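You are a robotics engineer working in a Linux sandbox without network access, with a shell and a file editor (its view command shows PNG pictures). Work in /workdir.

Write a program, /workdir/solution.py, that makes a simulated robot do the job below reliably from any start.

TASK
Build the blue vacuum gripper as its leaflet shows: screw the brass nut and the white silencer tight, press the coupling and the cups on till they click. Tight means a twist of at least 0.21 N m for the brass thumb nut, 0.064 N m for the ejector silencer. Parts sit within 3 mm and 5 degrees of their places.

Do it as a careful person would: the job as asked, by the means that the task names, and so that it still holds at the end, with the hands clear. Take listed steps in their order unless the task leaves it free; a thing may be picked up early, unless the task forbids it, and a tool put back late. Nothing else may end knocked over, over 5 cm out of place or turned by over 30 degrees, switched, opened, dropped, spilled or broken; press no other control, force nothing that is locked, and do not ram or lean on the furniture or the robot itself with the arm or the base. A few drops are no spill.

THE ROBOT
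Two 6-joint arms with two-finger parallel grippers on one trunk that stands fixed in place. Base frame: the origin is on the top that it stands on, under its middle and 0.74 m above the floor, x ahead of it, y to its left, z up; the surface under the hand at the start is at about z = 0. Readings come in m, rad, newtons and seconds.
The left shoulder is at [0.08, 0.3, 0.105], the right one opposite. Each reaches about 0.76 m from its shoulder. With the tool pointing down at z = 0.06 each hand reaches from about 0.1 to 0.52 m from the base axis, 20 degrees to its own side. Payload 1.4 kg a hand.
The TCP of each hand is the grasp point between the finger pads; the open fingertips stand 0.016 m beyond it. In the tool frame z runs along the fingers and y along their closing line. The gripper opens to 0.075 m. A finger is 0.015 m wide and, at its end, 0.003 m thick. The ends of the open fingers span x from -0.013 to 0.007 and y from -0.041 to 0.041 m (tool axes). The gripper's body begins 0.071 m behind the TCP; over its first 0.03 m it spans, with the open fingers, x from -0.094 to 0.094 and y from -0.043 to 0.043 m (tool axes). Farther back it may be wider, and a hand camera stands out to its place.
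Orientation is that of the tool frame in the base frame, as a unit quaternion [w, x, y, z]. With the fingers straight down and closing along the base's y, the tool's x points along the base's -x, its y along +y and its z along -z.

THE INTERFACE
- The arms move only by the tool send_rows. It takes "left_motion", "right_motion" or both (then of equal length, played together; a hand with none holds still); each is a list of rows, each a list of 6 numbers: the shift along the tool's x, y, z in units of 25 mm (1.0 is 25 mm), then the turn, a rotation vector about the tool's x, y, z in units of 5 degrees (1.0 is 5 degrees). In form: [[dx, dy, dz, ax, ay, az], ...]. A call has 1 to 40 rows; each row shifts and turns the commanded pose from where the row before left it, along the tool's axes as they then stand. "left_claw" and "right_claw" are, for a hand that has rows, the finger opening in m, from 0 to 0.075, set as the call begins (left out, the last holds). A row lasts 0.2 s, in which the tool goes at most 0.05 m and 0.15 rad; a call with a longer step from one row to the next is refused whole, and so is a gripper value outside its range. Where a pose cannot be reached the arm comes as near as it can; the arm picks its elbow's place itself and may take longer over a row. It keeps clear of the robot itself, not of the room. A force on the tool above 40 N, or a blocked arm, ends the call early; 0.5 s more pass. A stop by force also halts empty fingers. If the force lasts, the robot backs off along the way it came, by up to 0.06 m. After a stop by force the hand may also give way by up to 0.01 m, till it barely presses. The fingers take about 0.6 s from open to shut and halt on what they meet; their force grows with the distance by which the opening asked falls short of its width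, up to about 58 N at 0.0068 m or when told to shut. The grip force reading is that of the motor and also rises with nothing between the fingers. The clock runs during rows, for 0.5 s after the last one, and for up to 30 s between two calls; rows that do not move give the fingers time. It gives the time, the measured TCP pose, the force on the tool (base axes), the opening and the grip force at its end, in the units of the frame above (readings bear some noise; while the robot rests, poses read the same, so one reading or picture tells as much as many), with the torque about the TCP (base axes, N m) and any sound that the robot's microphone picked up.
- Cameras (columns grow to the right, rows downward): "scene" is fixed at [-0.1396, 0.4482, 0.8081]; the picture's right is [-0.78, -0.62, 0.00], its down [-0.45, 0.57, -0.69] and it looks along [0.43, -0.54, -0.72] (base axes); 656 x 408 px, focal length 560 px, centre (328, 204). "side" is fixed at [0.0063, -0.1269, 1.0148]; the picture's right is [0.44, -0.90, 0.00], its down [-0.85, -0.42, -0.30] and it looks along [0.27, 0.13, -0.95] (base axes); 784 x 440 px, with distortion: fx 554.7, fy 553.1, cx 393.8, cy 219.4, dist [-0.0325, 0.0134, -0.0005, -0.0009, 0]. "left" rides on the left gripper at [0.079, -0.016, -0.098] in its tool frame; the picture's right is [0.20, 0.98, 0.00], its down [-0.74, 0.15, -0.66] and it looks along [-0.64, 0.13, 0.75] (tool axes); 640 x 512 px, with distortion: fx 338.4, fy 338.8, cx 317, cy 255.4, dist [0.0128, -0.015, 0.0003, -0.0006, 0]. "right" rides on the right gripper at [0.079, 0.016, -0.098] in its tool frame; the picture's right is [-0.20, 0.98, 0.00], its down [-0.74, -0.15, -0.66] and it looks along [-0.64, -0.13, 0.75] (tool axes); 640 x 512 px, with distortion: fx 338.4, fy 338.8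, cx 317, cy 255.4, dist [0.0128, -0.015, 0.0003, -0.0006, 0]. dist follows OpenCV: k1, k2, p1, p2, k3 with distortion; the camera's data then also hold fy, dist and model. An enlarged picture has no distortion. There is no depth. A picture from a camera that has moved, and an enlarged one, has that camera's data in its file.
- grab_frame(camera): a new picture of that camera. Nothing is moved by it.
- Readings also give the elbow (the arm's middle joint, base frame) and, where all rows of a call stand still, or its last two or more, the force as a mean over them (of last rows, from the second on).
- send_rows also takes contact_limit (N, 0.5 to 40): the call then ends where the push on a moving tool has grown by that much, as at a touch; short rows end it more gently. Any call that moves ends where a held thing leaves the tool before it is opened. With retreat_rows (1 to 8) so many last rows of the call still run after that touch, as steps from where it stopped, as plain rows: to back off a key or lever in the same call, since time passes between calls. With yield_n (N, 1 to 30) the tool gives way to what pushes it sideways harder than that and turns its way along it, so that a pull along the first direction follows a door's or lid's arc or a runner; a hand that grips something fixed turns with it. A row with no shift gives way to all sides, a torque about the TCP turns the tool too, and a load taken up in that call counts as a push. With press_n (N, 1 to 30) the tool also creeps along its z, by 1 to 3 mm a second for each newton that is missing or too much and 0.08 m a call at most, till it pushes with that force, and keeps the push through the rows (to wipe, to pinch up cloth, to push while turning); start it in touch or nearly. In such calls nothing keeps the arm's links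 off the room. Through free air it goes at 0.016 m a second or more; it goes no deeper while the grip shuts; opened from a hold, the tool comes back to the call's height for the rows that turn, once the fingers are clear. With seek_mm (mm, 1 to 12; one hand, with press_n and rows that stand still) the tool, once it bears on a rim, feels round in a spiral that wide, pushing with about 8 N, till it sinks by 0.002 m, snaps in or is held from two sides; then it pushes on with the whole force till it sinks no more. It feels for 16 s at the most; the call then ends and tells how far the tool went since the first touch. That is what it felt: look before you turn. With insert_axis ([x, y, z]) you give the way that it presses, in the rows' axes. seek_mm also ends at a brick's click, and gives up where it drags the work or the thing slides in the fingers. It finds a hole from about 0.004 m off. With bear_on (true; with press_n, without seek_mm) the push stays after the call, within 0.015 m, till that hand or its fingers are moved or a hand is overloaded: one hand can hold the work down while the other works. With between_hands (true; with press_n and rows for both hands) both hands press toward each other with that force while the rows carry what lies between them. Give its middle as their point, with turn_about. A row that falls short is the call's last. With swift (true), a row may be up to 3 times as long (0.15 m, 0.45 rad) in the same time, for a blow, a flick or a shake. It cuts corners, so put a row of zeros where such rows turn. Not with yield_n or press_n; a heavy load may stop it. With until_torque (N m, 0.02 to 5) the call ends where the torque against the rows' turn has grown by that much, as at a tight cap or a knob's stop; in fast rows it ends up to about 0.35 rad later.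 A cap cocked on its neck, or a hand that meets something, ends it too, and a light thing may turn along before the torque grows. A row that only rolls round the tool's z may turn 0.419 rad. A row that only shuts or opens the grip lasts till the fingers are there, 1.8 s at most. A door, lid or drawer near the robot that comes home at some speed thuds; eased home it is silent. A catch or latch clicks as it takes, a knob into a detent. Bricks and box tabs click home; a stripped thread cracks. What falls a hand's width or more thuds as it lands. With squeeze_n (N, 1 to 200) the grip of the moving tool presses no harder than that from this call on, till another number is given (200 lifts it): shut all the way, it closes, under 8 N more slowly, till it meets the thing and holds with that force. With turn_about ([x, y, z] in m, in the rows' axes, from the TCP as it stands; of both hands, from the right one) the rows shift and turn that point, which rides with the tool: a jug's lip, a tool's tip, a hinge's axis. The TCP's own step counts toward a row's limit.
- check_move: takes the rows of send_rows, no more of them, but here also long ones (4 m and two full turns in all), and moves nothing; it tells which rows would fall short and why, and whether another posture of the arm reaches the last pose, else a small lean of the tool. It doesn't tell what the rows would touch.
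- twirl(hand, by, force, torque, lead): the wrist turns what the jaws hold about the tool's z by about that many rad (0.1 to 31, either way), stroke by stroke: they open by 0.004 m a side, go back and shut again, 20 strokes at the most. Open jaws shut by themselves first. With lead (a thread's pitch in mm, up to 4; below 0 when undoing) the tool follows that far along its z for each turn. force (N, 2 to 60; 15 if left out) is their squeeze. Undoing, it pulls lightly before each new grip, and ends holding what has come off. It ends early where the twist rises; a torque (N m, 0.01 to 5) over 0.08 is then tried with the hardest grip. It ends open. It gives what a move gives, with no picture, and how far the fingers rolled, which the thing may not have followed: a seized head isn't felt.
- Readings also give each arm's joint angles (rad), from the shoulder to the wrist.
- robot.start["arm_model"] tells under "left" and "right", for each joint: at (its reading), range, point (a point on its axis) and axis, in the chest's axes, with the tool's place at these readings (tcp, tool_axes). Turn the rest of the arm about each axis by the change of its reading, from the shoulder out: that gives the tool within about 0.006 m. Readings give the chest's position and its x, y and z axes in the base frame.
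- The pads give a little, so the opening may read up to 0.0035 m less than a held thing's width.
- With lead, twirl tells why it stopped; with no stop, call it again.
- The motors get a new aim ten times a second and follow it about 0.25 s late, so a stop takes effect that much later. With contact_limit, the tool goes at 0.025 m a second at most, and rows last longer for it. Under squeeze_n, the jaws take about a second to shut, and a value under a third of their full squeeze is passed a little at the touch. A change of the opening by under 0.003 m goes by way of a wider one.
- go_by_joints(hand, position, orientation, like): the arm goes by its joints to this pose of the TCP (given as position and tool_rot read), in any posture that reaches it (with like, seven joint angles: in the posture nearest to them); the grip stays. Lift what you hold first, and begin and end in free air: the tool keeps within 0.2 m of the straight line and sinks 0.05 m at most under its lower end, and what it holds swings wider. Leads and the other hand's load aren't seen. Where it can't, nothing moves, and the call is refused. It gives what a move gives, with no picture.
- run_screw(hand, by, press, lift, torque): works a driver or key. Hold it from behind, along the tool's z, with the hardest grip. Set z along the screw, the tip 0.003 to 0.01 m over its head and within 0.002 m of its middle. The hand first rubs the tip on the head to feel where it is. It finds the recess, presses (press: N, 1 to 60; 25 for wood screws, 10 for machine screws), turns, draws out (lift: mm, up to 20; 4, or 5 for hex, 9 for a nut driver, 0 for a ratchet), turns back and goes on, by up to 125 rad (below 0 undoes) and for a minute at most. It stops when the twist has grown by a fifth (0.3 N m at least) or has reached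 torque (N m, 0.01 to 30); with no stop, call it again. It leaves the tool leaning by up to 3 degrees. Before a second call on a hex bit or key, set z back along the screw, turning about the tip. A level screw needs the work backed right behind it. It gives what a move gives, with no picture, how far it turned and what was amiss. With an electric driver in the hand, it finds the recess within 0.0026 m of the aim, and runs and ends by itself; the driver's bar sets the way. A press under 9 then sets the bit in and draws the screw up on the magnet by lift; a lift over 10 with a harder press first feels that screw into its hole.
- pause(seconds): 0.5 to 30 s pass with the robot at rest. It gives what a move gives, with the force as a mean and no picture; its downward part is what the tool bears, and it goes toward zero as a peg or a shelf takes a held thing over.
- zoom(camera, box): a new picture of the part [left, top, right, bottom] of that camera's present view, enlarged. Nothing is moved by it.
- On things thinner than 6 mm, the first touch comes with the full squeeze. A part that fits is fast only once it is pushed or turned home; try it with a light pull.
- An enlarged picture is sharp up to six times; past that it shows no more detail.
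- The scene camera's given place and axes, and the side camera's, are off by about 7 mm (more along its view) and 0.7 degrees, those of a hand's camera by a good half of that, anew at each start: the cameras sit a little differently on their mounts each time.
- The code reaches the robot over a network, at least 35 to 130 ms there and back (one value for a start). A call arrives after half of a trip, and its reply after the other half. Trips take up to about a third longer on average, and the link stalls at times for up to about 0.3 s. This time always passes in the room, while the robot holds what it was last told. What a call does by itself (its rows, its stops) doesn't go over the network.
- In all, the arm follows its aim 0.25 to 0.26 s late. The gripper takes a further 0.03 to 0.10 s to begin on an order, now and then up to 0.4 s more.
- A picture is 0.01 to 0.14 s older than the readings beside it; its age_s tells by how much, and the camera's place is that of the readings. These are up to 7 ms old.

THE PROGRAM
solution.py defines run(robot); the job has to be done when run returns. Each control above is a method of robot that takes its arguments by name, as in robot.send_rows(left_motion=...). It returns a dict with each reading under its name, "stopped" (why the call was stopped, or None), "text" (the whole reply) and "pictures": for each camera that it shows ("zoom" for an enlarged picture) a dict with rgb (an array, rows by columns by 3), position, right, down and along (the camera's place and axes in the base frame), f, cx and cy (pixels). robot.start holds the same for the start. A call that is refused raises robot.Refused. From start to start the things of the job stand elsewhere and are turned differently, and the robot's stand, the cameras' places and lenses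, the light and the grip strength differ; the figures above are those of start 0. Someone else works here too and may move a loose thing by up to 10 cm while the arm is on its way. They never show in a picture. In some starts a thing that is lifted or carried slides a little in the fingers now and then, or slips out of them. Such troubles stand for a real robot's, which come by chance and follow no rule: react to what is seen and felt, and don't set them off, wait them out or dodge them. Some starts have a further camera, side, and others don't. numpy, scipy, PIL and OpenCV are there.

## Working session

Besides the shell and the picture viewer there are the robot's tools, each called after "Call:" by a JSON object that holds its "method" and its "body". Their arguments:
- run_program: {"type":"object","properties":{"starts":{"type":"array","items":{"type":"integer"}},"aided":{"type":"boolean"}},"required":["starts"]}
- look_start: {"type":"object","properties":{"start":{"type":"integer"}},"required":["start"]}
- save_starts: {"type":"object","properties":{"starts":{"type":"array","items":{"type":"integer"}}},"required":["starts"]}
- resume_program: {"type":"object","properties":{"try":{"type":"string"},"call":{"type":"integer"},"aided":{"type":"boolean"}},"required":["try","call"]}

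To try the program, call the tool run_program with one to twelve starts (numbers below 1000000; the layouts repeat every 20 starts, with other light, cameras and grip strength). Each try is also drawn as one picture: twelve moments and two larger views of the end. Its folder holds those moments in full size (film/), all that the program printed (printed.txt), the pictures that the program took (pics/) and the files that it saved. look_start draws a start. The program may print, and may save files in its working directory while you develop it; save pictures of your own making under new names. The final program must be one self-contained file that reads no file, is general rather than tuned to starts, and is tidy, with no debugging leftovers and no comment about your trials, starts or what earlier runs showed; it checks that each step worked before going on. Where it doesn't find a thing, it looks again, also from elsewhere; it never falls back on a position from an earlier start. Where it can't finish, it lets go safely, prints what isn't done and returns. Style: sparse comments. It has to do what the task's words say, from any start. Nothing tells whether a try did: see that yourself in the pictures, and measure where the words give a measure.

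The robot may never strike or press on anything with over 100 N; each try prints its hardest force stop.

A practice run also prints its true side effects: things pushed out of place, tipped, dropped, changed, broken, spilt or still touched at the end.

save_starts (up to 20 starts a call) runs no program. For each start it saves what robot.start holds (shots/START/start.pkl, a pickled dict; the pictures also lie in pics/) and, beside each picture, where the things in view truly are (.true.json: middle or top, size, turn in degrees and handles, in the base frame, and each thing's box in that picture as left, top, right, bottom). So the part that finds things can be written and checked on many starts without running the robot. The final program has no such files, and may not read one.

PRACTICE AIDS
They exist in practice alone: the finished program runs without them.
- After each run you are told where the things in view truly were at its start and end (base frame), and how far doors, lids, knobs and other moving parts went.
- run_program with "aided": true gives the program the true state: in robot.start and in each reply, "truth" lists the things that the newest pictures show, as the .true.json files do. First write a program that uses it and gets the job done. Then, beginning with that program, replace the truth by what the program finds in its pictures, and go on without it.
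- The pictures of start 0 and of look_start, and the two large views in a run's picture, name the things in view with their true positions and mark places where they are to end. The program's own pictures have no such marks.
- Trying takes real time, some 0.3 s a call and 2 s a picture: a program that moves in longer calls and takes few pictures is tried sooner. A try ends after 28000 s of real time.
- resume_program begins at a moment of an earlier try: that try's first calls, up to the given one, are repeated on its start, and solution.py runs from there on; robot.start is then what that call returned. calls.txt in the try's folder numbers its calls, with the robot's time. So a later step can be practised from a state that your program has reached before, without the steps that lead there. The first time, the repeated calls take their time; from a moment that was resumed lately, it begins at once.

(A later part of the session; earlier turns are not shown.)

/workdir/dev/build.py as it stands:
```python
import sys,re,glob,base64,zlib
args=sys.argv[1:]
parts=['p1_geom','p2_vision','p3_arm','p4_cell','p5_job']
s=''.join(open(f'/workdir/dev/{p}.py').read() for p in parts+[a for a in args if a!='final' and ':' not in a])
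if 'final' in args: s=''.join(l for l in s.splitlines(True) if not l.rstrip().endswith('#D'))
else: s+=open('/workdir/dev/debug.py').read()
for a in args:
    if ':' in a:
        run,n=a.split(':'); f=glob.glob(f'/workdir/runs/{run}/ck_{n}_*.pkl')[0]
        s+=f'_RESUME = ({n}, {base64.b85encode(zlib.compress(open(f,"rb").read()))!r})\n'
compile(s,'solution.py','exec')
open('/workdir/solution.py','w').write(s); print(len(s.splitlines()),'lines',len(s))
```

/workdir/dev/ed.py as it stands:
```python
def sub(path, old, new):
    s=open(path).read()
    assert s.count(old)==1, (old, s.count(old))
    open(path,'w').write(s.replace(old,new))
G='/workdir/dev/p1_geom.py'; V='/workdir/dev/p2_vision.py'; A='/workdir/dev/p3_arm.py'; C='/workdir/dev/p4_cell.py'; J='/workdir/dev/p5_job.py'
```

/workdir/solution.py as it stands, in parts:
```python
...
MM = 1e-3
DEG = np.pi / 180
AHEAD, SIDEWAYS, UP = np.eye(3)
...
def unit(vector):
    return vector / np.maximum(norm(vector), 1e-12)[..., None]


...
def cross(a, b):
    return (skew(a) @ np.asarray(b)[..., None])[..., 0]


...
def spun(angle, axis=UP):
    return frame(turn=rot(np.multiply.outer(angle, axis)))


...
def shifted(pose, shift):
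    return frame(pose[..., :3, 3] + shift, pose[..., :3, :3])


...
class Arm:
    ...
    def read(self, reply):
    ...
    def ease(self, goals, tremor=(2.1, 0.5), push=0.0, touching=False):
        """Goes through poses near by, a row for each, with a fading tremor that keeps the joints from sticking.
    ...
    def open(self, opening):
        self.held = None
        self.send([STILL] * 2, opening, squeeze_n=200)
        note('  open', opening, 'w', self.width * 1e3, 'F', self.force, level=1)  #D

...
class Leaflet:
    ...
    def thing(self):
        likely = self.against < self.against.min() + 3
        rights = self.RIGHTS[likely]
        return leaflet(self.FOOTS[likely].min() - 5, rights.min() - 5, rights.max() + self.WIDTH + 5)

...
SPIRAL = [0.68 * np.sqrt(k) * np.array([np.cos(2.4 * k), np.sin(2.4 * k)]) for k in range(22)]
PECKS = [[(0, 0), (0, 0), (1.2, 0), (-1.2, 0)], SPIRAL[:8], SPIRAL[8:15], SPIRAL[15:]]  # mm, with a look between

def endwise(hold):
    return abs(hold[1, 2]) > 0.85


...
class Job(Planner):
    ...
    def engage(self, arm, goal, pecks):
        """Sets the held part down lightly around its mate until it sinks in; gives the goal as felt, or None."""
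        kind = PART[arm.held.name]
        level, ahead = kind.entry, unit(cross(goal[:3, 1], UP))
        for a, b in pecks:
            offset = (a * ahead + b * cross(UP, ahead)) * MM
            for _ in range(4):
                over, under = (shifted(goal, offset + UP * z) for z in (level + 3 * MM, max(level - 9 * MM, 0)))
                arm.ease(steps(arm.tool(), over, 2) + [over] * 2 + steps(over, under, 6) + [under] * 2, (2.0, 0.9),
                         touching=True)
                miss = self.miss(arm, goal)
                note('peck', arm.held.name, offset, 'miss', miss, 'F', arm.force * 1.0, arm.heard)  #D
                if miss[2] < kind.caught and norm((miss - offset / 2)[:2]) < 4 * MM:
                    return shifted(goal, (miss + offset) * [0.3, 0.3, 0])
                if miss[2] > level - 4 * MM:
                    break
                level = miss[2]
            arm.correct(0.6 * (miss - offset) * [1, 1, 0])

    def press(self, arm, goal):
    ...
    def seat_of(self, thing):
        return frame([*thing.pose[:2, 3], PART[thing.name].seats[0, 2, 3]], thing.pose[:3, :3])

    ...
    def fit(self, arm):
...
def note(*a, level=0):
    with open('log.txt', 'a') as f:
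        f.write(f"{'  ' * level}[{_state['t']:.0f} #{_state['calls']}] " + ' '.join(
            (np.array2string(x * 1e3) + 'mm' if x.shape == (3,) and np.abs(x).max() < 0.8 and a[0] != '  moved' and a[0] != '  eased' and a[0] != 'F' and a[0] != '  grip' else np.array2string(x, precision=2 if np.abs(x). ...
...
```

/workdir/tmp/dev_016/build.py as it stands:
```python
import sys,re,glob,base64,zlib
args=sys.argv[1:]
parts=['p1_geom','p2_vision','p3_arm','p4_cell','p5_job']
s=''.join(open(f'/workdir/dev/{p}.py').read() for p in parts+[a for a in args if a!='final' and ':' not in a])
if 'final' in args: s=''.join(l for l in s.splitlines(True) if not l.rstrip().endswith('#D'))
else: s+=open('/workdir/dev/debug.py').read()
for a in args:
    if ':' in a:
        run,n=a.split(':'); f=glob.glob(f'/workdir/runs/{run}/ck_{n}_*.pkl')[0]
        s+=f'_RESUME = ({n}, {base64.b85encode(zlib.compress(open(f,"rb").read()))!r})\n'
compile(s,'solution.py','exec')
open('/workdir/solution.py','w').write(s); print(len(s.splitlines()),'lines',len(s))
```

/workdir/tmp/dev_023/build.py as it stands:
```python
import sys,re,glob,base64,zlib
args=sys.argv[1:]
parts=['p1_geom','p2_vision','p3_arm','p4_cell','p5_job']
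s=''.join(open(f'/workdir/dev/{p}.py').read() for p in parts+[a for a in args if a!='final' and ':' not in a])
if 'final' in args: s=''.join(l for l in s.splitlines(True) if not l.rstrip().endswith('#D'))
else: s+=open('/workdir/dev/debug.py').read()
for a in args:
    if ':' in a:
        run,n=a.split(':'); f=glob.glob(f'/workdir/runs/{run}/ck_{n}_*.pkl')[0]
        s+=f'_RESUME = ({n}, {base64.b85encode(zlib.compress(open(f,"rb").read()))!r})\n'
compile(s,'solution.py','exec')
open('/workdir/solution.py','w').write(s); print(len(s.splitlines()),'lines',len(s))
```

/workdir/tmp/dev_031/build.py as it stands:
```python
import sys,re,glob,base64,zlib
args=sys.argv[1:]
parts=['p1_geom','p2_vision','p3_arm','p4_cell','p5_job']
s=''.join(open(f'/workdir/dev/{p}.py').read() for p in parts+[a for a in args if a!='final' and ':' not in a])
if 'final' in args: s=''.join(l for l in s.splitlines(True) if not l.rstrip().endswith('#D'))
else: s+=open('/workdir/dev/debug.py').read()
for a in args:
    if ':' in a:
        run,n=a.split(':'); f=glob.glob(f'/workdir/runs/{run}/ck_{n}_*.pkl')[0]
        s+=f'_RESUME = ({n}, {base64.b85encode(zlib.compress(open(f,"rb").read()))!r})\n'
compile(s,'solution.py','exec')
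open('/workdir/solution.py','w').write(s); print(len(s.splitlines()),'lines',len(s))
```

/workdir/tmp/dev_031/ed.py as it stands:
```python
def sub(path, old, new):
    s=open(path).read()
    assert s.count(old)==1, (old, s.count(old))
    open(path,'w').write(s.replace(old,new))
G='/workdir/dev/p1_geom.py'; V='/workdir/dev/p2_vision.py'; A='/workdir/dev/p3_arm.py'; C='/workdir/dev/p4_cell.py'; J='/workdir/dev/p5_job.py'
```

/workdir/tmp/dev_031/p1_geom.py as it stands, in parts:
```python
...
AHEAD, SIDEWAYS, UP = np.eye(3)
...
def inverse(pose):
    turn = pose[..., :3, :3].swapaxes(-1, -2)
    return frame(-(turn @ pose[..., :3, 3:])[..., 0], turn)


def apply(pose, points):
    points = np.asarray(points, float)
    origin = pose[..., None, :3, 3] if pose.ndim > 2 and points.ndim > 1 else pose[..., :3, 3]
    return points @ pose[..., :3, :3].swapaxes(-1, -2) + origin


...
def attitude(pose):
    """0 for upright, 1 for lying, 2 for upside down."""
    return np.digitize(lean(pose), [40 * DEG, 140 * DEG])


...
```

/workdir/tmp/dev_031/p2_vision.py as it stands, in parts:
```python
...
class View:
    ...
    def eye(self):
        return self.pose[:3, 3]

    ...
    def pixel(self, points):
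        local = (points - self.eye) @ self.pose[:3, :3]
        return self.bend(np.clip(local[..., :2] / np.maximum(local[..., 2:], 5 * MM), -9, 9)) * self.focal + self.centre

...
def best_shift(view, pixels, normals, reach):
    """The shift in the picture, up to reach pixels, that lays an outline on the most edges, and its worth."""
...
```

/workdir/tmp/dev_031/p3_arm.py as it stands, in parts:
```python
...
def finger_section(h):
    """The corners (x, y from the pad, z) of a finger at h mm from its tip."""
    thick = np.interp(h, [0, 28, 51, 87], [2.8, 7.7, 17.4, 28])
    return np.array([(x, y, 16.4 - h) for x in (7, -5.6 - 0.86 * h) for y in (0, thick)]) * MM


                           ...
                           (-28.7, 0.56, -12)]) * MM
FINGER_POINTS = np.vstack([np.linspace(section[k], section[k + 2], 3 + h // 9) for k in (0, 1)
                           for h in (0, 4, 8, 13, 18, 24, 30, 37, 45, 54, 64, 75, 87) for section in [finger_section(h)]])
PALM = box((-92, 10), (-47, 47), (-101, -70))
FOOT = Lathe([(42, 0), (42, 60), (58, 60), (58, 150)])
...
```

```bash
cd /workdir; cat dev/p4_cell.py; sed -n 275,372p dev/p5_job.py
```

```text
# ---------------------------------------------------------------- the bench

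class Leaflet:
    """The card behind the body. It counts as standing at every place that the mat has not been seen at."""
    FOOTS, RIGHTS = grid(np.arange(148, 205, 4), np.arange(-343, -87, 5))
    WIDTH = 420

    def __init__(self):
        marks = [(7, y, -44) for y in np.linspace(10, self.WIDTH - 10, 20)]
        marks += [(x, y, -44) for x in (15, 50, 90) for step in (7, 15, 25) for y in (step, self.WIDTH - step)]
        self.marks = (np.array(marks) + np.c_[self.FOOTS, self.RIGHTS, 0 * self.FOOTS][:, None]) * MM
        self.against = np.zeros(len(self.marks))

    def thing(self):
        likely = self.against < self.against.min() + 3
        rights = self.RIGHTS[likely]
        return leaflet(self.FOOTS[likely].min() - 5, rights.min() - 5, rights.max() + self.WIDTH + 5)

    def observe(self, view, body, mat):
        points = apply(body, self.marks)
        self.against += (view.lookup(mat, points) & (norm(points - view.eye) < 0.42)).sum(1)


class Bench:
    """What is known of the bench, and the ways of the arms over it."""

    def __init__(self, robot):
        self.arms = [Arm(robot, side) for side in ('right', 'left')]
        self.body = None
        self.fitted = []  # parts on the body, in its frame
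        self.started = None  # a part that is on its mate, but not yet known to be home
        self.loose = []
        self.leaflet = Leaflet()
        self.places = self.doubt = None  # places on the mat, and how much each still needs a look
        self.outlooks, self.visited = {}, []
        self.dice = np.random.default_rng(0)

    def assembly(self):
        return placed(BODY + STAND + self.fitted + ([self.started] if self.started else []), self.body)

    def fixtures(self):
        if self.body is None:
            return [POLE, BACK]
        return [POLE, BACK] + self.assembly() + placed(NEIGHBOURS + [self.leaflet.thing()], self.body)

    def other(self, arm):
        return self.arms[arm is self.arms[0]]

    def obstacles(self, arm, but=None):
        """What is in this arm's way while the other one is parked."""
        other = self.other(arm)
        return self.fixtures() + [thing for thing in self.loose if thing is not but] + other.bulk(self.parking(other))

    # -- moving about

    def parking(self, arm):
        return np.array([-0.2 if self.body is None else -0.9, -0.41, 1.86, 1.44, np.pi / 2, 0])

    def raised(self, arm, q):
        """Joint angles over q, with the hand leaning outward as far as the wrist needs it."""
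        tool = arm.tool(q)
        outward = cross(unit((tool[:3, 3] - arm.points[0]) * [1, 1, 0]), UP)
        rise, tilt = grid([0.02, 0.045, 0.075, 0.11], np.array([0, 5, 10, 16, 24, 34]) * DEG)
        options = arm.joints_for(nudged(tool, np.c_[np.outer(rise, UP), np.outer(tilt, outward)]), q)
        return [row[reachable(row)][0] for row in options.reshape(4, -1, 6) if reachable(row).any()]

    def route(self, arm, goal, opening):
        """Corners of a short free way to the goal, if possible higher than any loose part can stand."""
        things = self.fixtures() + self.loose + self.other(arm).bulk()
        ends = np.array([arm.q, goal])
        room, places = arm.gaps(ends, things, opening, arm.held), arm.tool(ends)[:, :3, 3]
        slack, known = room - 0.2 * np.abs(room) - 1 * MM, {}

        def free(a, b, margin):
            key = a.tobytes() + b.tobytes()
            if key not in known:
                path = arm.sweep(a, b, 0.012)
                far = norm(arm.tool(path)[:, None, :3, 3] - places)
                known[key] = arm.gaps(path, things, opening, arm.held), (slack + 0.2 * far).min(1)
            gaps, need = known[key]
            return (gaps > np.minimum(need, margin)).all()

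        def length(way):
            corners = arm.tool(np.array(way))[:, :3, 3]
            return len(way) + norm(np.diff(corners, axis=0)).sum() + 0.3 * (corners[1:-1, 2] < 0.07).sum()

        starts, goals = ([q] + self.raised(arm, q) for q in ends)
        folded = [np.r_[q[0], self.parking(arm)[1:5], q[5]] for q in ends]
        ways = [[ends[0], a, b, goal] for a in starts for b in goals]
        ways += [[ends[0], a, *middle, b, goal] for a in starts for b in goals
                 for middle in (folded[:1], folded[1:], [np.mean(folded, axis=0)], folded)]
        ways.sort(key=length)
        for margin in np.array([12, 7, 3]) * MM:
            for way in ways:
                legs = [(a, b) for a, b in zip(way, way[1:]) if (a != b).any()]
                if all(free(a, b, margin) for a, b in sorted(legs, key=lambda leg: norm(leg[0] - leg[1]))):
                    return [b for _, b in legs]
        return self.wander(arm, ends, partial(free, margin=6 * MM))[1:]

    def wander(self, arm, ends, free):
        """A way between two postures, found by growing a tree of random steps from each."""
        trees = [[[q]] for q in ends]
        for k in range(3000):
            own, other = trees[k % 2], trees[1 - k % 2]
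            target = self.dice.uniform(ends.min(0) - 0.5, ends.max(0) + 0.5).clip(*(arm.limits + [0.05, -0.05]).T)
            way = min(own, key=lambda way: norm(way[-1] - target))
            q = way[-1] + (target - way[-1]) * self.dice.uniform(0.1, 0.7)
            if lean(arm.tool(q)) > 140 * DEG and arm.tool(q)[2, 3] > 0.07 and free(way[-1], q):
                own.append(way + [q])
                link = min(other, key=lambda way: norm(way[-1] - q))
                if free(q, link[-1]):
                    return link + own[-1][::-1] if k % 2 else own[-1] + link[::-1]
        raise Trouble(f'no free way for the {arm.side} arm')

    def go(self, arm, goal, opening=None):
        if not reachable(goal):
            raise Trouble(f'the {arm.side} arm cannot reach the place')
        way = self.route(arm, goal, max(arm.width, opening or 0))
        note('travel', arm.side, len(way), arm.tool(goal)[:3, 3], level=1)  #D
        for corner in way:
            arm.follow(arm.sweep(arm.q, corner, 0.025 if arm.held else 0.036), opening, wait=1)

    def park(self, arm):
        if np.abs(self.parking(arm) - arm.q).max() > 0.1:
            self.go(arm, self.parking(arm))

    def travel(self, arm, goal, opening=None):
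        self.park(self.other(arm))
        self.go(arm, goal, opening)

    # -- finding the body

    def sight_body(self, arm, view, others, wide=False):
        """Fits the body in a hand camera's picture and adds that to the arm's sightings."""
        things = placed(BODY, self.body)
        others = others + arm.fingers() + placed(self.fitted, self.body)
        fit = fit_pose([view], things, others, 5 * MM, (5 * MM, 1.5 * DEG), 2.5 * MM)
        if wide and fit.support < 0.75:
            fit = max(fit, search_pose(view, things, others), key=lambda fit: fit.support)
        fit = fit_pose([view], placed(BODY, fit.pose), others, 0, (5 * MM, 2 * DEG), 1 * MM)
        show(view, 'body', placed(BODY, fit.pose), others, f'{fit.support:.2f} {fit.count}')  #D
        note('body', arm.side, round(fit.support, 2), fit.count, difference(fit.pose, self.body) * 1e3)  #D
        least = 60 if wide else 20 if fit.support > 0.8 else 40
        if fit.support < 0.55 or fit.count < least or not wide and lean(fit.pose) > 1.4 * DEG:
            return None
        spread = 2 * np.linalg.inv(fit.information + np.eye(6)) + np.diag([0.4 * MM] * 3 + [2e-3] * 3) ** 2
        arm.sightings.append((view.q, inverse(view.pose) @ fit.pose, np.linalg.cholesky(np.linalg.inv(spread)).T))
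        return fit.pose

    def guess_body(self, view):
        """The pose of the biggest blue top that is about as long as the body."""
        _, labels = cv2.connectedComponents(view.colours()['blue'].astype(np.uint8))
        best, pose = 0, None
        for k in np.flatnonzero(np.bincount(labels.ravel())[1:] > 500) + 1:
            points = view.on_level(np.argwhere(labels == k)[:, ::-1], BODY_TOP - 3 * MM)[:, :2]
            middle, size, angle = cv2.minAreaRect(points.astype(np.float32))
            if 0.16 < max(size) < 0.27 and 0.05 < min(size) < 0.13 and len(points) > best:
                yaw = (angle + 90 * (size[0] > size[1]) + 90) % 180 - 90
                best, pose = len(points), frame([*middle, BODY_TOP]) @ spun(yaw * DEG)
        return pose

    def find_body(self):
        arm = self.arms[0]
        for reach, bearing, yaw, tilt in ((0.17, 30, 40, 15), (0.17, 55, 65, 15), (0.2, 10, 15, 15), (0.24, 40, 40, 25),
                                          (0.2, 55, 40, 5), (0.2, 20, 60, 5), (0.28, 55, 70, 25)):
            place = arm.points[0] * [1, 1, 0] + rot(UP * bearing * DEG) @ [reach, 0, 0.17]
            self.go(arm, arm.joints_for(hand_pose(place, yaw * DEG, tilt * DEG)))
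            view = arm.look()
            show(view, 'find')  #D
            arm.seated = arm.seated or arm.find_seat()
            self.body = self.guess_body(view)
            if self.body is not None:
                seen = self.sight_body(arm, arm.look(self.body[:3, 3], 0.22), [], wide=True)
                if seen is not None:
                    self.body = arm.calibrate(frame([*seen[:2, 3], BODY_TOP]), free=True)
                    return
            self.body = None
        raise Trouble('the blue body was not found')

    def calibrate(self, arm):
        """Views the body from three postures that differ as much as they can."""
        q, cameras = self.viewpoints(arm)
        marks = apply(self.body, BODY[0].shape.corners[:4])
        worth = []
        for arm.lens.pose in cameras:
            pixels = arm.lens.pixel(marks)
            shown = arm.lens.shows(pixels, 25) & (pixels[:, 1] < 235) & (arm.lens.depth(marks) > 0.05)
            way = arm.lens.eye - self.body[:3, 3]
            worth.append(shown.mean() ** 2 * unit(way)[2] / max(norm(way), 0.2))
        worth = np.array(worth)
        for _ in range(8):
            if len(arm.sightings) >= 3 and arm.seated:
                break
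            novelty = np.min([norm(q - seen[0]) for seen in arm.sightings] + [np.ones(len(q))], axis=0)
            best = np.argmax(worth * novelty)
            worth[norm(q - q[best]) < 0.2] = 0
            try:
                self.travel(arm, q[best])
            except Trouble:
                continue
            arm.seated = arm.seated or arm.find_seat()
            if self.sight_body(arm, arm.look(self.body[:3, 3], 0.2), [], wide=True) is not None:
                first = arm is self.arms[0]
                self.body = arm.calibrate(frame([*self.body[:2, 3], BODY_TOP]) if first else self.body, free=first)
                self.observe(arm)
        note('calibrated', arm.side, arm.errors * 1e3, difference(self.body, frame()) * 1e3)  #D
        if len(arm.sightings) < 2 or not arm.seated:
            raise Trouble(f'the {arm.side} hand could not be calibrated on the body')

    # -- finding the parts

    def viewpoints(self, arm):
        """Free postures high over the mat, and where the camera is in each."""
        if arm not in self.outlooks:
            reach, bearing, yaw, tilt, height = grid([0.16, 0.24, 0.32, 0.4], np.arange(-45, 106, 15) * arm.inward,
                                                     np.arange(-90, 91, 30), [0, 0.3], [0.145, 0.2])
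            places = arm.points[0] * [1, 1, 0] + (rot(np.outer(bearing * DEG, UP))[..., 0].T * reach).T
            q = arm.joints_for(hand_pose(places + np.outer(height, UP), (bearing + yaw) * DEG, tilt), margin=0.06)
            q = q[reachable(q)]
            self.outlooks[arm] = q[arm.gaps(q, self.obstacles(arm), WIDEST) > 25 * MM]
        return self.outlooks[arm], arm.camera(self.outlooks[arm])

    def room(self, points, things):
        """How far each place on the mat is from the fixtures and those things."""
        things = things + self.fixtures() + [arm.foot()[0] for arm in self.arms]
        return clearance(points[:, None] + np.outer([0, 0.02], UP), np.zeros(1), things, -1, 0.1)

    def lay_out_mat(self):
        x, y = grid(np.arange(-0.36, 0.25, 0.02), np.arange(TAPES[0] - 0.01, TAPES[1] + 0.02, 0.02))
        points = apply(self.body, np.c_[x, y, np.full(len(x), 0.012 - BODY_TOP)])
        far = x > 0.14
        keep = ((self.room(points, []) > 0) | far) & (points[:, 0] > -0.02)
        self.places, self.doubt = points[keep], np.where(far, 0.3, 1)[keep]

    def masks(self, arm, view, colours):
        """Which pixels nothing known stands in front of, and which of them show the mat."""
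        own = arm.bulk()[:-1] + ([arm.held.at(arm.tool() @ arm.held.pose)] if arm.held else [])
        free = ~view.cover(own + self.other(arm).bulk() + [POLE] + self.assembly(), 5)
        self.leaflet.observe(view, self.body, colours['mat'] & free)
        points = view.on_level(np.moveaxis(np.indices(view.size[::-1])[::-1], 0, -1), 0)
        ahead, across, _ = np.moveaxis(apply(inverse(self.body), points), -1, 0)
        ground = free & ~view.cover(self.fixtures(), 5) & (norm(points - view.eye) < 0.6) & (points[..., 0] > -0.06)
        ground &= (across > TAPES[0] - 0.08) & (across < TAPES[1] + 0.08) & (ahead < 0.32)
        for tape in TAPES:
            near = colours['brass'] & ground & (np.abs(across - tape) < 0.02)
            if near.any() and np.ptp(points[near][:, 0]) > 0.07:
                colours['brass'] &= np.abs(across - np.median(across[near])) > 7.5 * MM
        return free, ground

    def observe(self, arm):
        """Updates the loose parts from a whole picture."""
        view = arm.look()
        colours = view.colours()
        free, ground = self.masks(arm, view, colours)
        others = arm.fingers() + self.assembly()

        def confirmed(thing, support=0.65, count=30):
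            """Whether the thing's edges are where they should be; a flat thing is moved onto them."""
            flat = thing.name in FLAT
            spread = (5 * MM, 5 * MM, 1 * MM, 0.3 * DEG, 0.3 * DEG, 8 * DEG if flat or attitude(thing.pose) == 1 else 1e-4)
            fit = fit_pose([view], [thing], others, (8 if flat else 4) * MM, spread, (5 if flat else 1.5) * MM)
            if flat and fit.support > 0.65 and fit.count > 55:
                thing.pose = fit.pose
            return fit.support > support and fit.count > count

        for old in self.loose:
            if old.name in FLAT and view.lookup(free, old.middle) and confirmed(old):
                free &= ~view.cover([old], 4)
        found = [thing for thing in spot(view, colours, free, ground)
                 if norm(thing.middle - view.eye) < 0.5 and (not attitude(thing.pose) or confirmed(thing, 0.25, 36))]
        for old in list(self.loose):
            twin = next((new for new in found if norm(new.middle - old.middle) < 22 * MM), None)
            if twin is None:
                inner = (apply(old.pose, old.shape.corners) + 3 * old.middle) / 4
                if view.lookup(colours['mat'] & free, inner).mean() > 0.7 and not confirmed(old):
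                    self.loose.remove(old)
            elif twin.name == old.name:
                if twin.score > old.score * (0.6 if norm(twin.middle - old.middle) > 12 * MM else 1):
                    old.pose, old.score = twin.pose, twin.score
                found.remove(twin)
            elif twin.score > old.score and not confirmed(old):
                self.loose.remove(old)
            else:
                found.remove(twin)
        for thing in found:
            flats = [old for old in self.loose if old.name in FLAT]
            if self.room(np.array([[*thing.middle[:2], 0.008]]), flats)[0] > 2 * MM:
                thing.score *= 1.3 if confirmed(thing) else 1
                self.loose.append(thing)
        self.doubt[view.lookup(ground, self.places, 8) & view.lookup(free, self.places + 0.02 * UP, 8)
                   & (norm(self.places - view.eye) < 0.45)] = 0
        show(view, 'observe', self.loose, free=ground)  #D
        note('observe', arm.side, round(self.doubt.sum()), [f'{t.name[:3]}{lean(t.pose) / DEG:.0f}' for t in self.loose])  #D

    def in_view(self, arm):
        """The places on the mat that the arm's lens should show past the fingers and the body."""
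        pixels, way = arm.lens.pixel(self.places), arm.lens.eye - self.places
        beside = (pixels[:, 1] < 185) | (pixels[:, 1] < 330) & (np.abs(pixels[:, 0] - 320 + 45 * arm.inward) > 210)
        over = apply(inverse(self.body), self.places + way * 0.025 / way[:, 2:])
        return arm.lens.shows(pixels, 25) & beside & (norm(way) < 0.42) & (BODY[0].shape.gap(over) > 0.012)

    def survey(self, enough, least):
        """Looks over the doubtful places until enough() holds or no view is worth that much."""
        for _ in range(16):
            if enough():
                break
            options = []
            for arm in self.arms:
                for q, arm.lens.pose in zip(*self.viewpoints(arm)):
                    shown = self.in_view(arm)
                    again = sum(arm is other and norm(q - seen) < 0.4 for other, seen in self.visited)
                    options.append((self.doubt @ shown / (1 + 0.1 * norm(q - arm.q) + 2 * again), arm, q, shown))
            worth, arm, q, shown = max(options, key=lambda option: option[0])
            if worth < least:
                break
            self.visited.append((arm, q))
            try:
                self.travel(arm, q, WIDEST)
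            except Trouble:
                continue
            self.doubt[shown] *= 0.3
            self.observe(arm)
        return enough()

    def suspect(self, point, reach):
        """Calls for new looks around a point."""
        self.doubt = np.maximum(self.doubt, 3 / (1 + (norm(self.places - point) / reach) ** 4))

    def start(self):
        for arm in self.arms:
            arm.move(hand_pose(arm.tool()[:3, 3] * [0.65, 1, 0] + 0.14 * UP, 0.0), step=0.036, opening=WIDEST)
            self.park(arm)
        self.find_body()
        self.lay_out_mat()
        for arm in self.arms:
            self.calibrate(arm)
            if worth > 0.7:
                break
        show(view, 'part', [thing.at(fit.pose)], others, f'{fit.support:.2f}')  #D
        note('part', thing.name, [round(float(f.support), 2) for _, f in fits], fit.count, fit.pose[:3, 3], difference(fit.pose, thing.pose) * 1e3)  #D
        if fit.support > 0.5:
            thing.pose, thing.score = fit.pose, 4.0
        return fit.support > 0.5

    def pick(self, thing, plan):
        arm, before = plan.arm, thing.pose
        self.barred.append(plan)
        self.travel(arm, arm.joints_for(shifted(plan.grasp, backward(plan.grasp) * plan.rise)), plan.opening)
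        self.barred.pop()
        found = self.refine(arm, thing)
        thing.score = 4.0 * found
        self.observe(arm)
        if not found and not (thing in self.loose and thing.score and self.refine(arm, thing)):
            self.loose = [other for other in self.loose if other is not thing]
            self.suspect(thing.middle, 0.1)
            raise Trouble(f'the {thing.name} is not where it was seen')
        grasp, way = thing.pose @ inverse(before) @ plan.grasp, backward(plan.grasp)
        if norm(difference(grasp, plan.grasp)[3:]) > 15 * DEG or not np.isfinite(
                self.rate(arm, grasp[None], plan.rise, plan.opening, thing, way, least=0)[0]):
            raise Trouble(f'the {thing.name} needs another grip')
        self.barred.append(plan)
        arm.settle(shifted(grasp, way * plan.rise), 3 * MM, 1)
        arm.move(shifted(grasp, way * 2 * MM))
        arm.settle(grasp, 1.5 * MM)
        self.barred.pop()
        note('in tool', difference(inverse(arm.tool()) @ thing.pose, inverse(grasp) @ thing.pose) * 1e3)  #D
        arm.shut(28)
        arm.held = thing.at(centred(thing.name, inverse(arm.tool()) @ thing.pose))
        self.loose = [other for other in self.loose if other is not thing]
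        if not self.holds(arm):
            arm.open(plan.opening)
            self.suspect(thing.middle, 0.06)
            arm.lift(plan.rise, way)
            raise Trouble(f'the fingers missed the {thing.name}')
        arm.lift(0.02, way)
        self.see_held(arm, arm.look(apply(arm.tool(), arm.held.middle), 2 * thing.shape.reach + 0.02))

    def holds(self, arm):
        return arm.held is not None and -8 * MM < arm.width - span(arm.held.name, arm.held.pose) < 2.5 * MM

    def see_held(self, arm, view):
        """Fits the held part in a picture, in the tool frame; it may have slid or turned between the pads."""
        if not self.holds(arm):
            raise Trouble(f'the {arm.held.name} slipped out')
        world, view.pose = view.pose, inverse(arm.tool()) @ view.pose
        held, kind, fingers = arm.held, PART[arm.held.name], arm.fingers(frame())
        rough, away = max(kind.rough, 1.2 * MM), unit((held.middle - view.eye) * [1, 0, 1])
        spread = (1.5 * MM, 0.15 * MM + kind.wobble * kind.grip, 1.5 * MM, kind.wobble, 3 * DEG, kind.wobble)

        def worth(fit):
            slide = np.square(difference(fit.pose, held.pose) / np.repeat([3 * MM, 3 * DEG], 3)).sum()
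            return fit.support - 0.2 * slide / (1 + slide)

        fits = [fit_pose([view], [held], fingers, 0, spread, rough)]
        for depth, turn in product((0, 4, -4), (0, 6, -6, 12, -12, 18, -18, 25, -25)):
            pose = frame(PAD + away * depth * MM) @ spun(turn * DEG, SIDEWAYS) @ frame(-PAD) @ held.pose
            pose = centred(held.name, fit_pose([view], [held.at(pose)], fingers, 8 * MM, spread, 2 * MM).pose)
            fits.append(fit_pose([view], [held.at(pose)], fingers, 0, spread, rough))
            if max(map(worth, fits)) > 0.65:
                break
        fit = max(fits, key=worth)
        show(view, 'held', [arm.held.at(fit.pose)], fingers, f'{fit.support:.2f}')  #D
        note('held', arm.held.name, [round(float(f.support), 2) for f in fits[:2] + [fit]], len(fits), fit.count, fit.pose[:3, 3], difference(fit.pose, arm.held.pose) * 1e3, 'axis', fit.pose[:2, 2] * 1e3)  #D
        view.pose = world
        if fit.support > 0.45:
            arm.held = held.at(fit.pose)

    # -- setting a part down

    def release(self, arm, rise=0.03):
        arm.ease([arm.tool()] * 4, (1.5, 0.5), touching=True)
        arm.open(max(arm.width, span(arm.held.name, arm.held.pose)) + 10 * MM)
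        arm.lift(rise)

    def set_down(self, arm, plan):
        self.travel(arm, arm.joints_for(shifted(plan.release @ inverse(arm.held.pose), UP * 15 * MM)))
        self.see_held(arm, arm.look(apply(arm.tool(), arm.held.middle), 2 * arm.held.shape.reach + 0.02))
        thing, goal = arm.held.at(plan.rest), plan.release @ inverse(arm.held.pose)
        arm.ease(steps(arm.tool(), goal, 7) + [goal] * 4, (1.8, 0.6), np.linspace(0, 1.5, 11), touching=True)
        thing.pose, thing.score = shifted(thing.pose, self.miss(arm, goal) * [1, 1, 0]), 0.5
        self.loose.append(thing)
        self.release(arm, thing.top + 5 * MM)

    def put_away(self, arm):
        """Sets the held part down at the nearest free spot, upright if possible."""
        plan = Plan(0, arm, None, 0, 0, arm.held.pose)
        for wanted in (0, (1, 2)):
            for place in self.spots(arm.held, arm.tool()[:3, 3]):
                ways = self.landings(arm.held, plan, place, wanted)
                if ways:
                    return self.set_down(arm, ways[0])
        raise Trouble(f'there is no place for the {arm.held.name}')

    def let_go(self, arm):
```

```bash
cd /workdir; python - <<'E'
exec(open('/workdir/dev/ed.py').read())
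sub(J,"""        level, ahead = kind.entry, unit(cross(goal[:3, 1], UP))
        for a, b in pecks:""","""        level, rim, ahead = kind.entry, kind.entry, unit(cross(goal[:3, 1], UP))
        for a, b in pecks:""")
sub(J,"""                note('peck', arm.held.name, offset, 'miss', miss, 'F', arm.force * 1.0, arm.heard)  #D
""","""                note('peck', arm.held.name, offset, 'miss', miss, 'F', arm.force * 1.0, arm.heard)  #D
                rim = max(rim, miss[2])
                if max(kind.caught, rim - 4 * MM) < miss[2] < rim - 0.8 * MM:  # on the lip: stir it in
                    here = shifted(under, (miss - offset) * [0.5, 0.5, 0])
                    arm.ease([*shifted(here, RING), here, here], (2.0, 0.9), touching=True)
                    miss = self.miss(arm, goal)
                    note('stir', arm.held.name, 'miss', miss, 'F', arm.force * 1.0, arm.heard)  #D
""")
sub(J,"""PECKS = [[(0, 0)""","""RING = spun(np.arange(8) * 60 * DEG)[:, :3, 0] * 1.2 * MM
PECKS = [[(0, 0)""")
E
python dev/build.py final; awk 'length>120 {print FILENAME": "FNR": "length": "$0}' solution.py; python -m pyflakes solution.py 2>&1 | head
```

```text
1977 lines 98947
solution.py: 520: 121:             return np.concatenate([((v.pixel(apply(at, local)) - seen) * n).sum(1) for v, local, seen, n, *_ in matches])
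solution.py: 543: 125:         shift, worth = best_shift(view, view.pixel(apply(pose @ inverse(start), points[::2])), normals[::2], 28 * MM * scale)
solution.py: 657: 122:                            for h in (0, 4, 8, 13, 18, 24, 30, 37, 45, 54, 64, 75, 87) for section in [finger_section(h)]])
solution.py: 1246: 123:             spread = (5 * MM, 5 * MM, 1 * MM, 0.3 * DEG, 0.3 * DEG, 8 * DEG if flat or attitude(thing.pose) == 1 else 1e-4)
solution.py: 1376: 125:         axis, level = (SIDEWAYS * np.sign(hold[1, 2]), AHEAD) if endwise(hold) else (unit(hold[:3, 2] * [1, 0, 1]), SIDEWAYS)
solution.py: 1773: 123:                 fits.append((fit.support + 0.1 * (rise == 0), fit, (inverse(body @ self.seat_of(thing)) @ fit.pose)[2, 3]))
python3.13: No module named pyflakes
```

```bash
cd /workdir; python - <<'E'
exec(open('/workdir/dev/ed.py').read())
sub(V,"""            return np.concatenate([((v.pixel(apply(at, local)) - seen) * n).sum(1) for v, local, seen, n, *_ in matches])
""","""            return np.concatenate([((view.pixel(apply(at, local)) - seen) * normals).sum(1)
                                   for view, local, seen, normals, *_ in matches])
""")
sub(V,"""        shift, worth = best_shift(view, view.pixel(apply(pose @ inverse(start), points[::2])), normals[::2], 28 * MM * scale)
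""","""        pixels = view.pixel(apply(pose @ inverse(start), points[::2]))
        shift, worth = best_shift(view, pixels, normals[::2], 28 * MM * scale)
""")
sub(A,"""FINGER_POINTS = np.vstack([np.linspace(section[k], section[k + 2], 3 + h // 9) for k in (0, 1)
                           for h in (0, 4, 8, 13, 18, 24, 30, 37, 45, 54, 64, 75, 87) for section in [finger_section(h)]])
""","""FINGER_POINTS = np.vstack([np.linspace(*finger_section(h)[k::2], 3 + h // 9) for k in (0, 1)
                           for h in (0, 4, 8, 13, 18, 24, 30, 37, 45, 54, 64, 75, 87)])
""")
sub(C,"""            spread = (5 * MM, 5 * MM, 1 * MM, 0.3 * DEG, 0.3 * DEG, 8 * DEG if flat or attitude(thing.pose) == 1 else 1e-4)
""","""            yaw = 8 * DEG if flat or attitude(thing.pose) == 1 else 1e-4
            spread = (5 * MM, 5 * MM, 1 * MM, 0.3 * DEG, 0.3 * DEG, yaw)
""")
sub(J,"""        axis, level = (SIDEWAYS * np.sign(hold[1, 2]), AHEAD) if endwise(hold) else (unit(hold[:3, 2] * [1, 0, 1]), SIDEWAYS)
""","""        axis = SIDEWAYS * np.sign(hold[1, 2]) if endwise(hold) else unit(hold[:3, 2] * [1, 0, 1])
        level = AHEAD if endwise(hold) else SIDEWAYS
""")
sub(J,"""                fits.append((fit.support + 0.1 * (rise == 0), fit, (inverse(body @ self.seat_of(thing)) @ fit.pose)[2, 3]))
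""","""                height = (inverse(body @ self.seat_of(thing)) @ fit.pose)[2, 3]
                fits.append((fit.support + 0.1 * (rise == 0), fit, height))
""")
E
python dev/build.py final; awk 'length>120 {print FILENAME": "FNR": "length": "$0}' solution.py
python - <<'E'
import numpy as np,importlib.util
def L(p):
    s=open(p).read(); d={'__name__':'x'}; exec(compile(s,p,'exec'),d); return d
a=L('/workdir/solution.py'); s=open('/workdir/tmp/dev_031/p1_geom.py').read()+open('/workdir/tmp/dev_031/p2_vision.py').read()+open('/workdir/tmp/dev_031/p3_arm.py').read(); b={}; exec(s,b)
print(np.abs(a['FINGER_POINTS']-b['FINGER_POINTS']).max(), a['RING'].round(4)[:3], a['shifted'](np.eye(4),a['RING']).shape)
E
python dev/build.py; cat dev/debug.py | head -70
```

```text
1982 lines 99066
0.0 [[ 0.0012  0.      0.    ]
 [ 0.0006  0.001   0.    ]
 [-0.0006  0.001   0.    ]] (8, 4, 4)
2080 lines 106168


# ---- debugging
import time as _time, pickle as _pickle, os as _os
np.set_printoptions(precision=1, suppress=True, linewidth=250)
_state = dict(n=0, t=0.0, calls=0, truth=None)
def note(*a, level=0):
    with open('log.txt', 'a') as f:
        f.write(f"{'  ' * level}[{_state['t']:.0f} #{_state['calls']}] " + ' '.join(
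            (np.array2string(x * 1e3) + 'mm' if x.shape == (3,) and np.abs(x).max() < 0.8 and a[0] != '  moved' and a[0] != '  eased' and a[0] != 'F' and a[0] != '  grip' else np.array2string(x, precision=2 if np.abs(x).max() < 1.5 else 1)) if isinstance(x, np.ndarray) else f'{x:.3g}' if isinstance(x, float) else str(x) for x in a) + '\n')
_View = View.__init__
def _init(s, picture, pose=None):
    _View(s, picture, pose); s.pic = picture
View.__init__ = _init
def show(view, tag, things=(), others=(), text='', free=None, joined=False):
    im = (255 * (view.pic['rgb'][:, :, ::-1] / 255.) ** .7).astype(np.uint8).copy()
    if free is not None: im[~free] = im[~free] * 0.6 + np.array([40, 0, 40])
    for group in ([list(things)] if tag in ('body',) else [[t] for t in things]):
        if group:
            for p in outline(view, group, others)[1]: cv2.circle(im, tuple((p * 8).round().astype(int).tolist()), 6, (0, 0, 255), -1, 16, 3)
    _state['n'] += 1
    cv2.putText(im, f"{_state['n']} #{_state['calls']} {tag} {text}", (4, 24), 0, .8, (255, 0, 255), 2)
    cv2.imwrite(f"v{_state['n']:03d}_{tag}.jpg", im, [1, 88])
    if KEEP:
        d = {k: v for k, v in view.pic.items() if k != 'rgb'}; d['png'] = cv2.imencode('.webp', view.pic['rgb'], [64, 97])[1]
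        _pickle.dump((d, view.pose, [(t.name, t.pose) for t in things], [(t.name, t.pose, t.shape.corners if t.name == 'finger' else None) for t in others]), open(f"v{_state['n']:03d}_{tag}.pkl", 'wb'))
KEEP = True
class Spy:
    def __init__(s, robot): s._r = robot; s.start = robot.start; s.Refused = robot.Refused
    def __getattr__(s, name):
        def call(**k):
            r = getattr(s._r, name)(**k); _state['calls'] += 1; _state['t'] = r.get('t', _state['t'])
            if 'truth' in r: _state['truth'] = r['truth']
            with open('texts.txt', 'a') as f: f.write(f"#{_state['calls']} {name} { {a: (len(b) if a.endswith('motion') else b) for a, b in k.items()} } " + ' | '.join(l for l in r.get('text', '').split('\n') if not l.startswith(('left_', 'right_', 'chest', 't:'))) [:700] + '\n')
            return r
        return call
class _P(_pickle.Pickler):
    def persistent_id(s, o):
        if isinstance(o, Spy): return ('robot',)
        if isinstance(o, type) and globals().get(o.__name__) is o and o.__module__ == Job.__module__: return ('class', o.__name__)
        for k, v in SHAPES.items():
            if o is v: return ('shape', k)
        if isinstance(o, np.ndarray) and o.size > 400000: return ('none',)
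def mark(job, tag):
    with open(f"ck_{_state['calls']}_{tag}.pkl", 'wb') as f: _P(f).dump(job)
    note('MARK', tag)
def _load(data, robot):
    import io
    class U(_pickle.Unpickler):
        def persistent_load(s, p):
            return robot if p[0] == 'robot' else globals()[p[1]] if p[0] == 'class' else SHAPES[p[1]] if p[0] == 'shape' else None
    return U(io.BytesIO(data)).load()
Arm.__hash__ = lambda s: id(s) >> 4
_run = run
_RESUME = None
def run(robot):
    t = _time.process_time()
    try:
        if _RESUME:
            import base64, zlib
            _state['calls'] = _RESUME[0]
            resumed(_load(zlib.decompress(base64.b85decode(_RESUME[1])), Spy(robot)))
        else: _run(Spy(robot))
    except Exception:
        import traceback; note(traceback.format_exc()); print(traceback.format_exc()[-500:])
    note('cpu', _time.process_time() - t)
```

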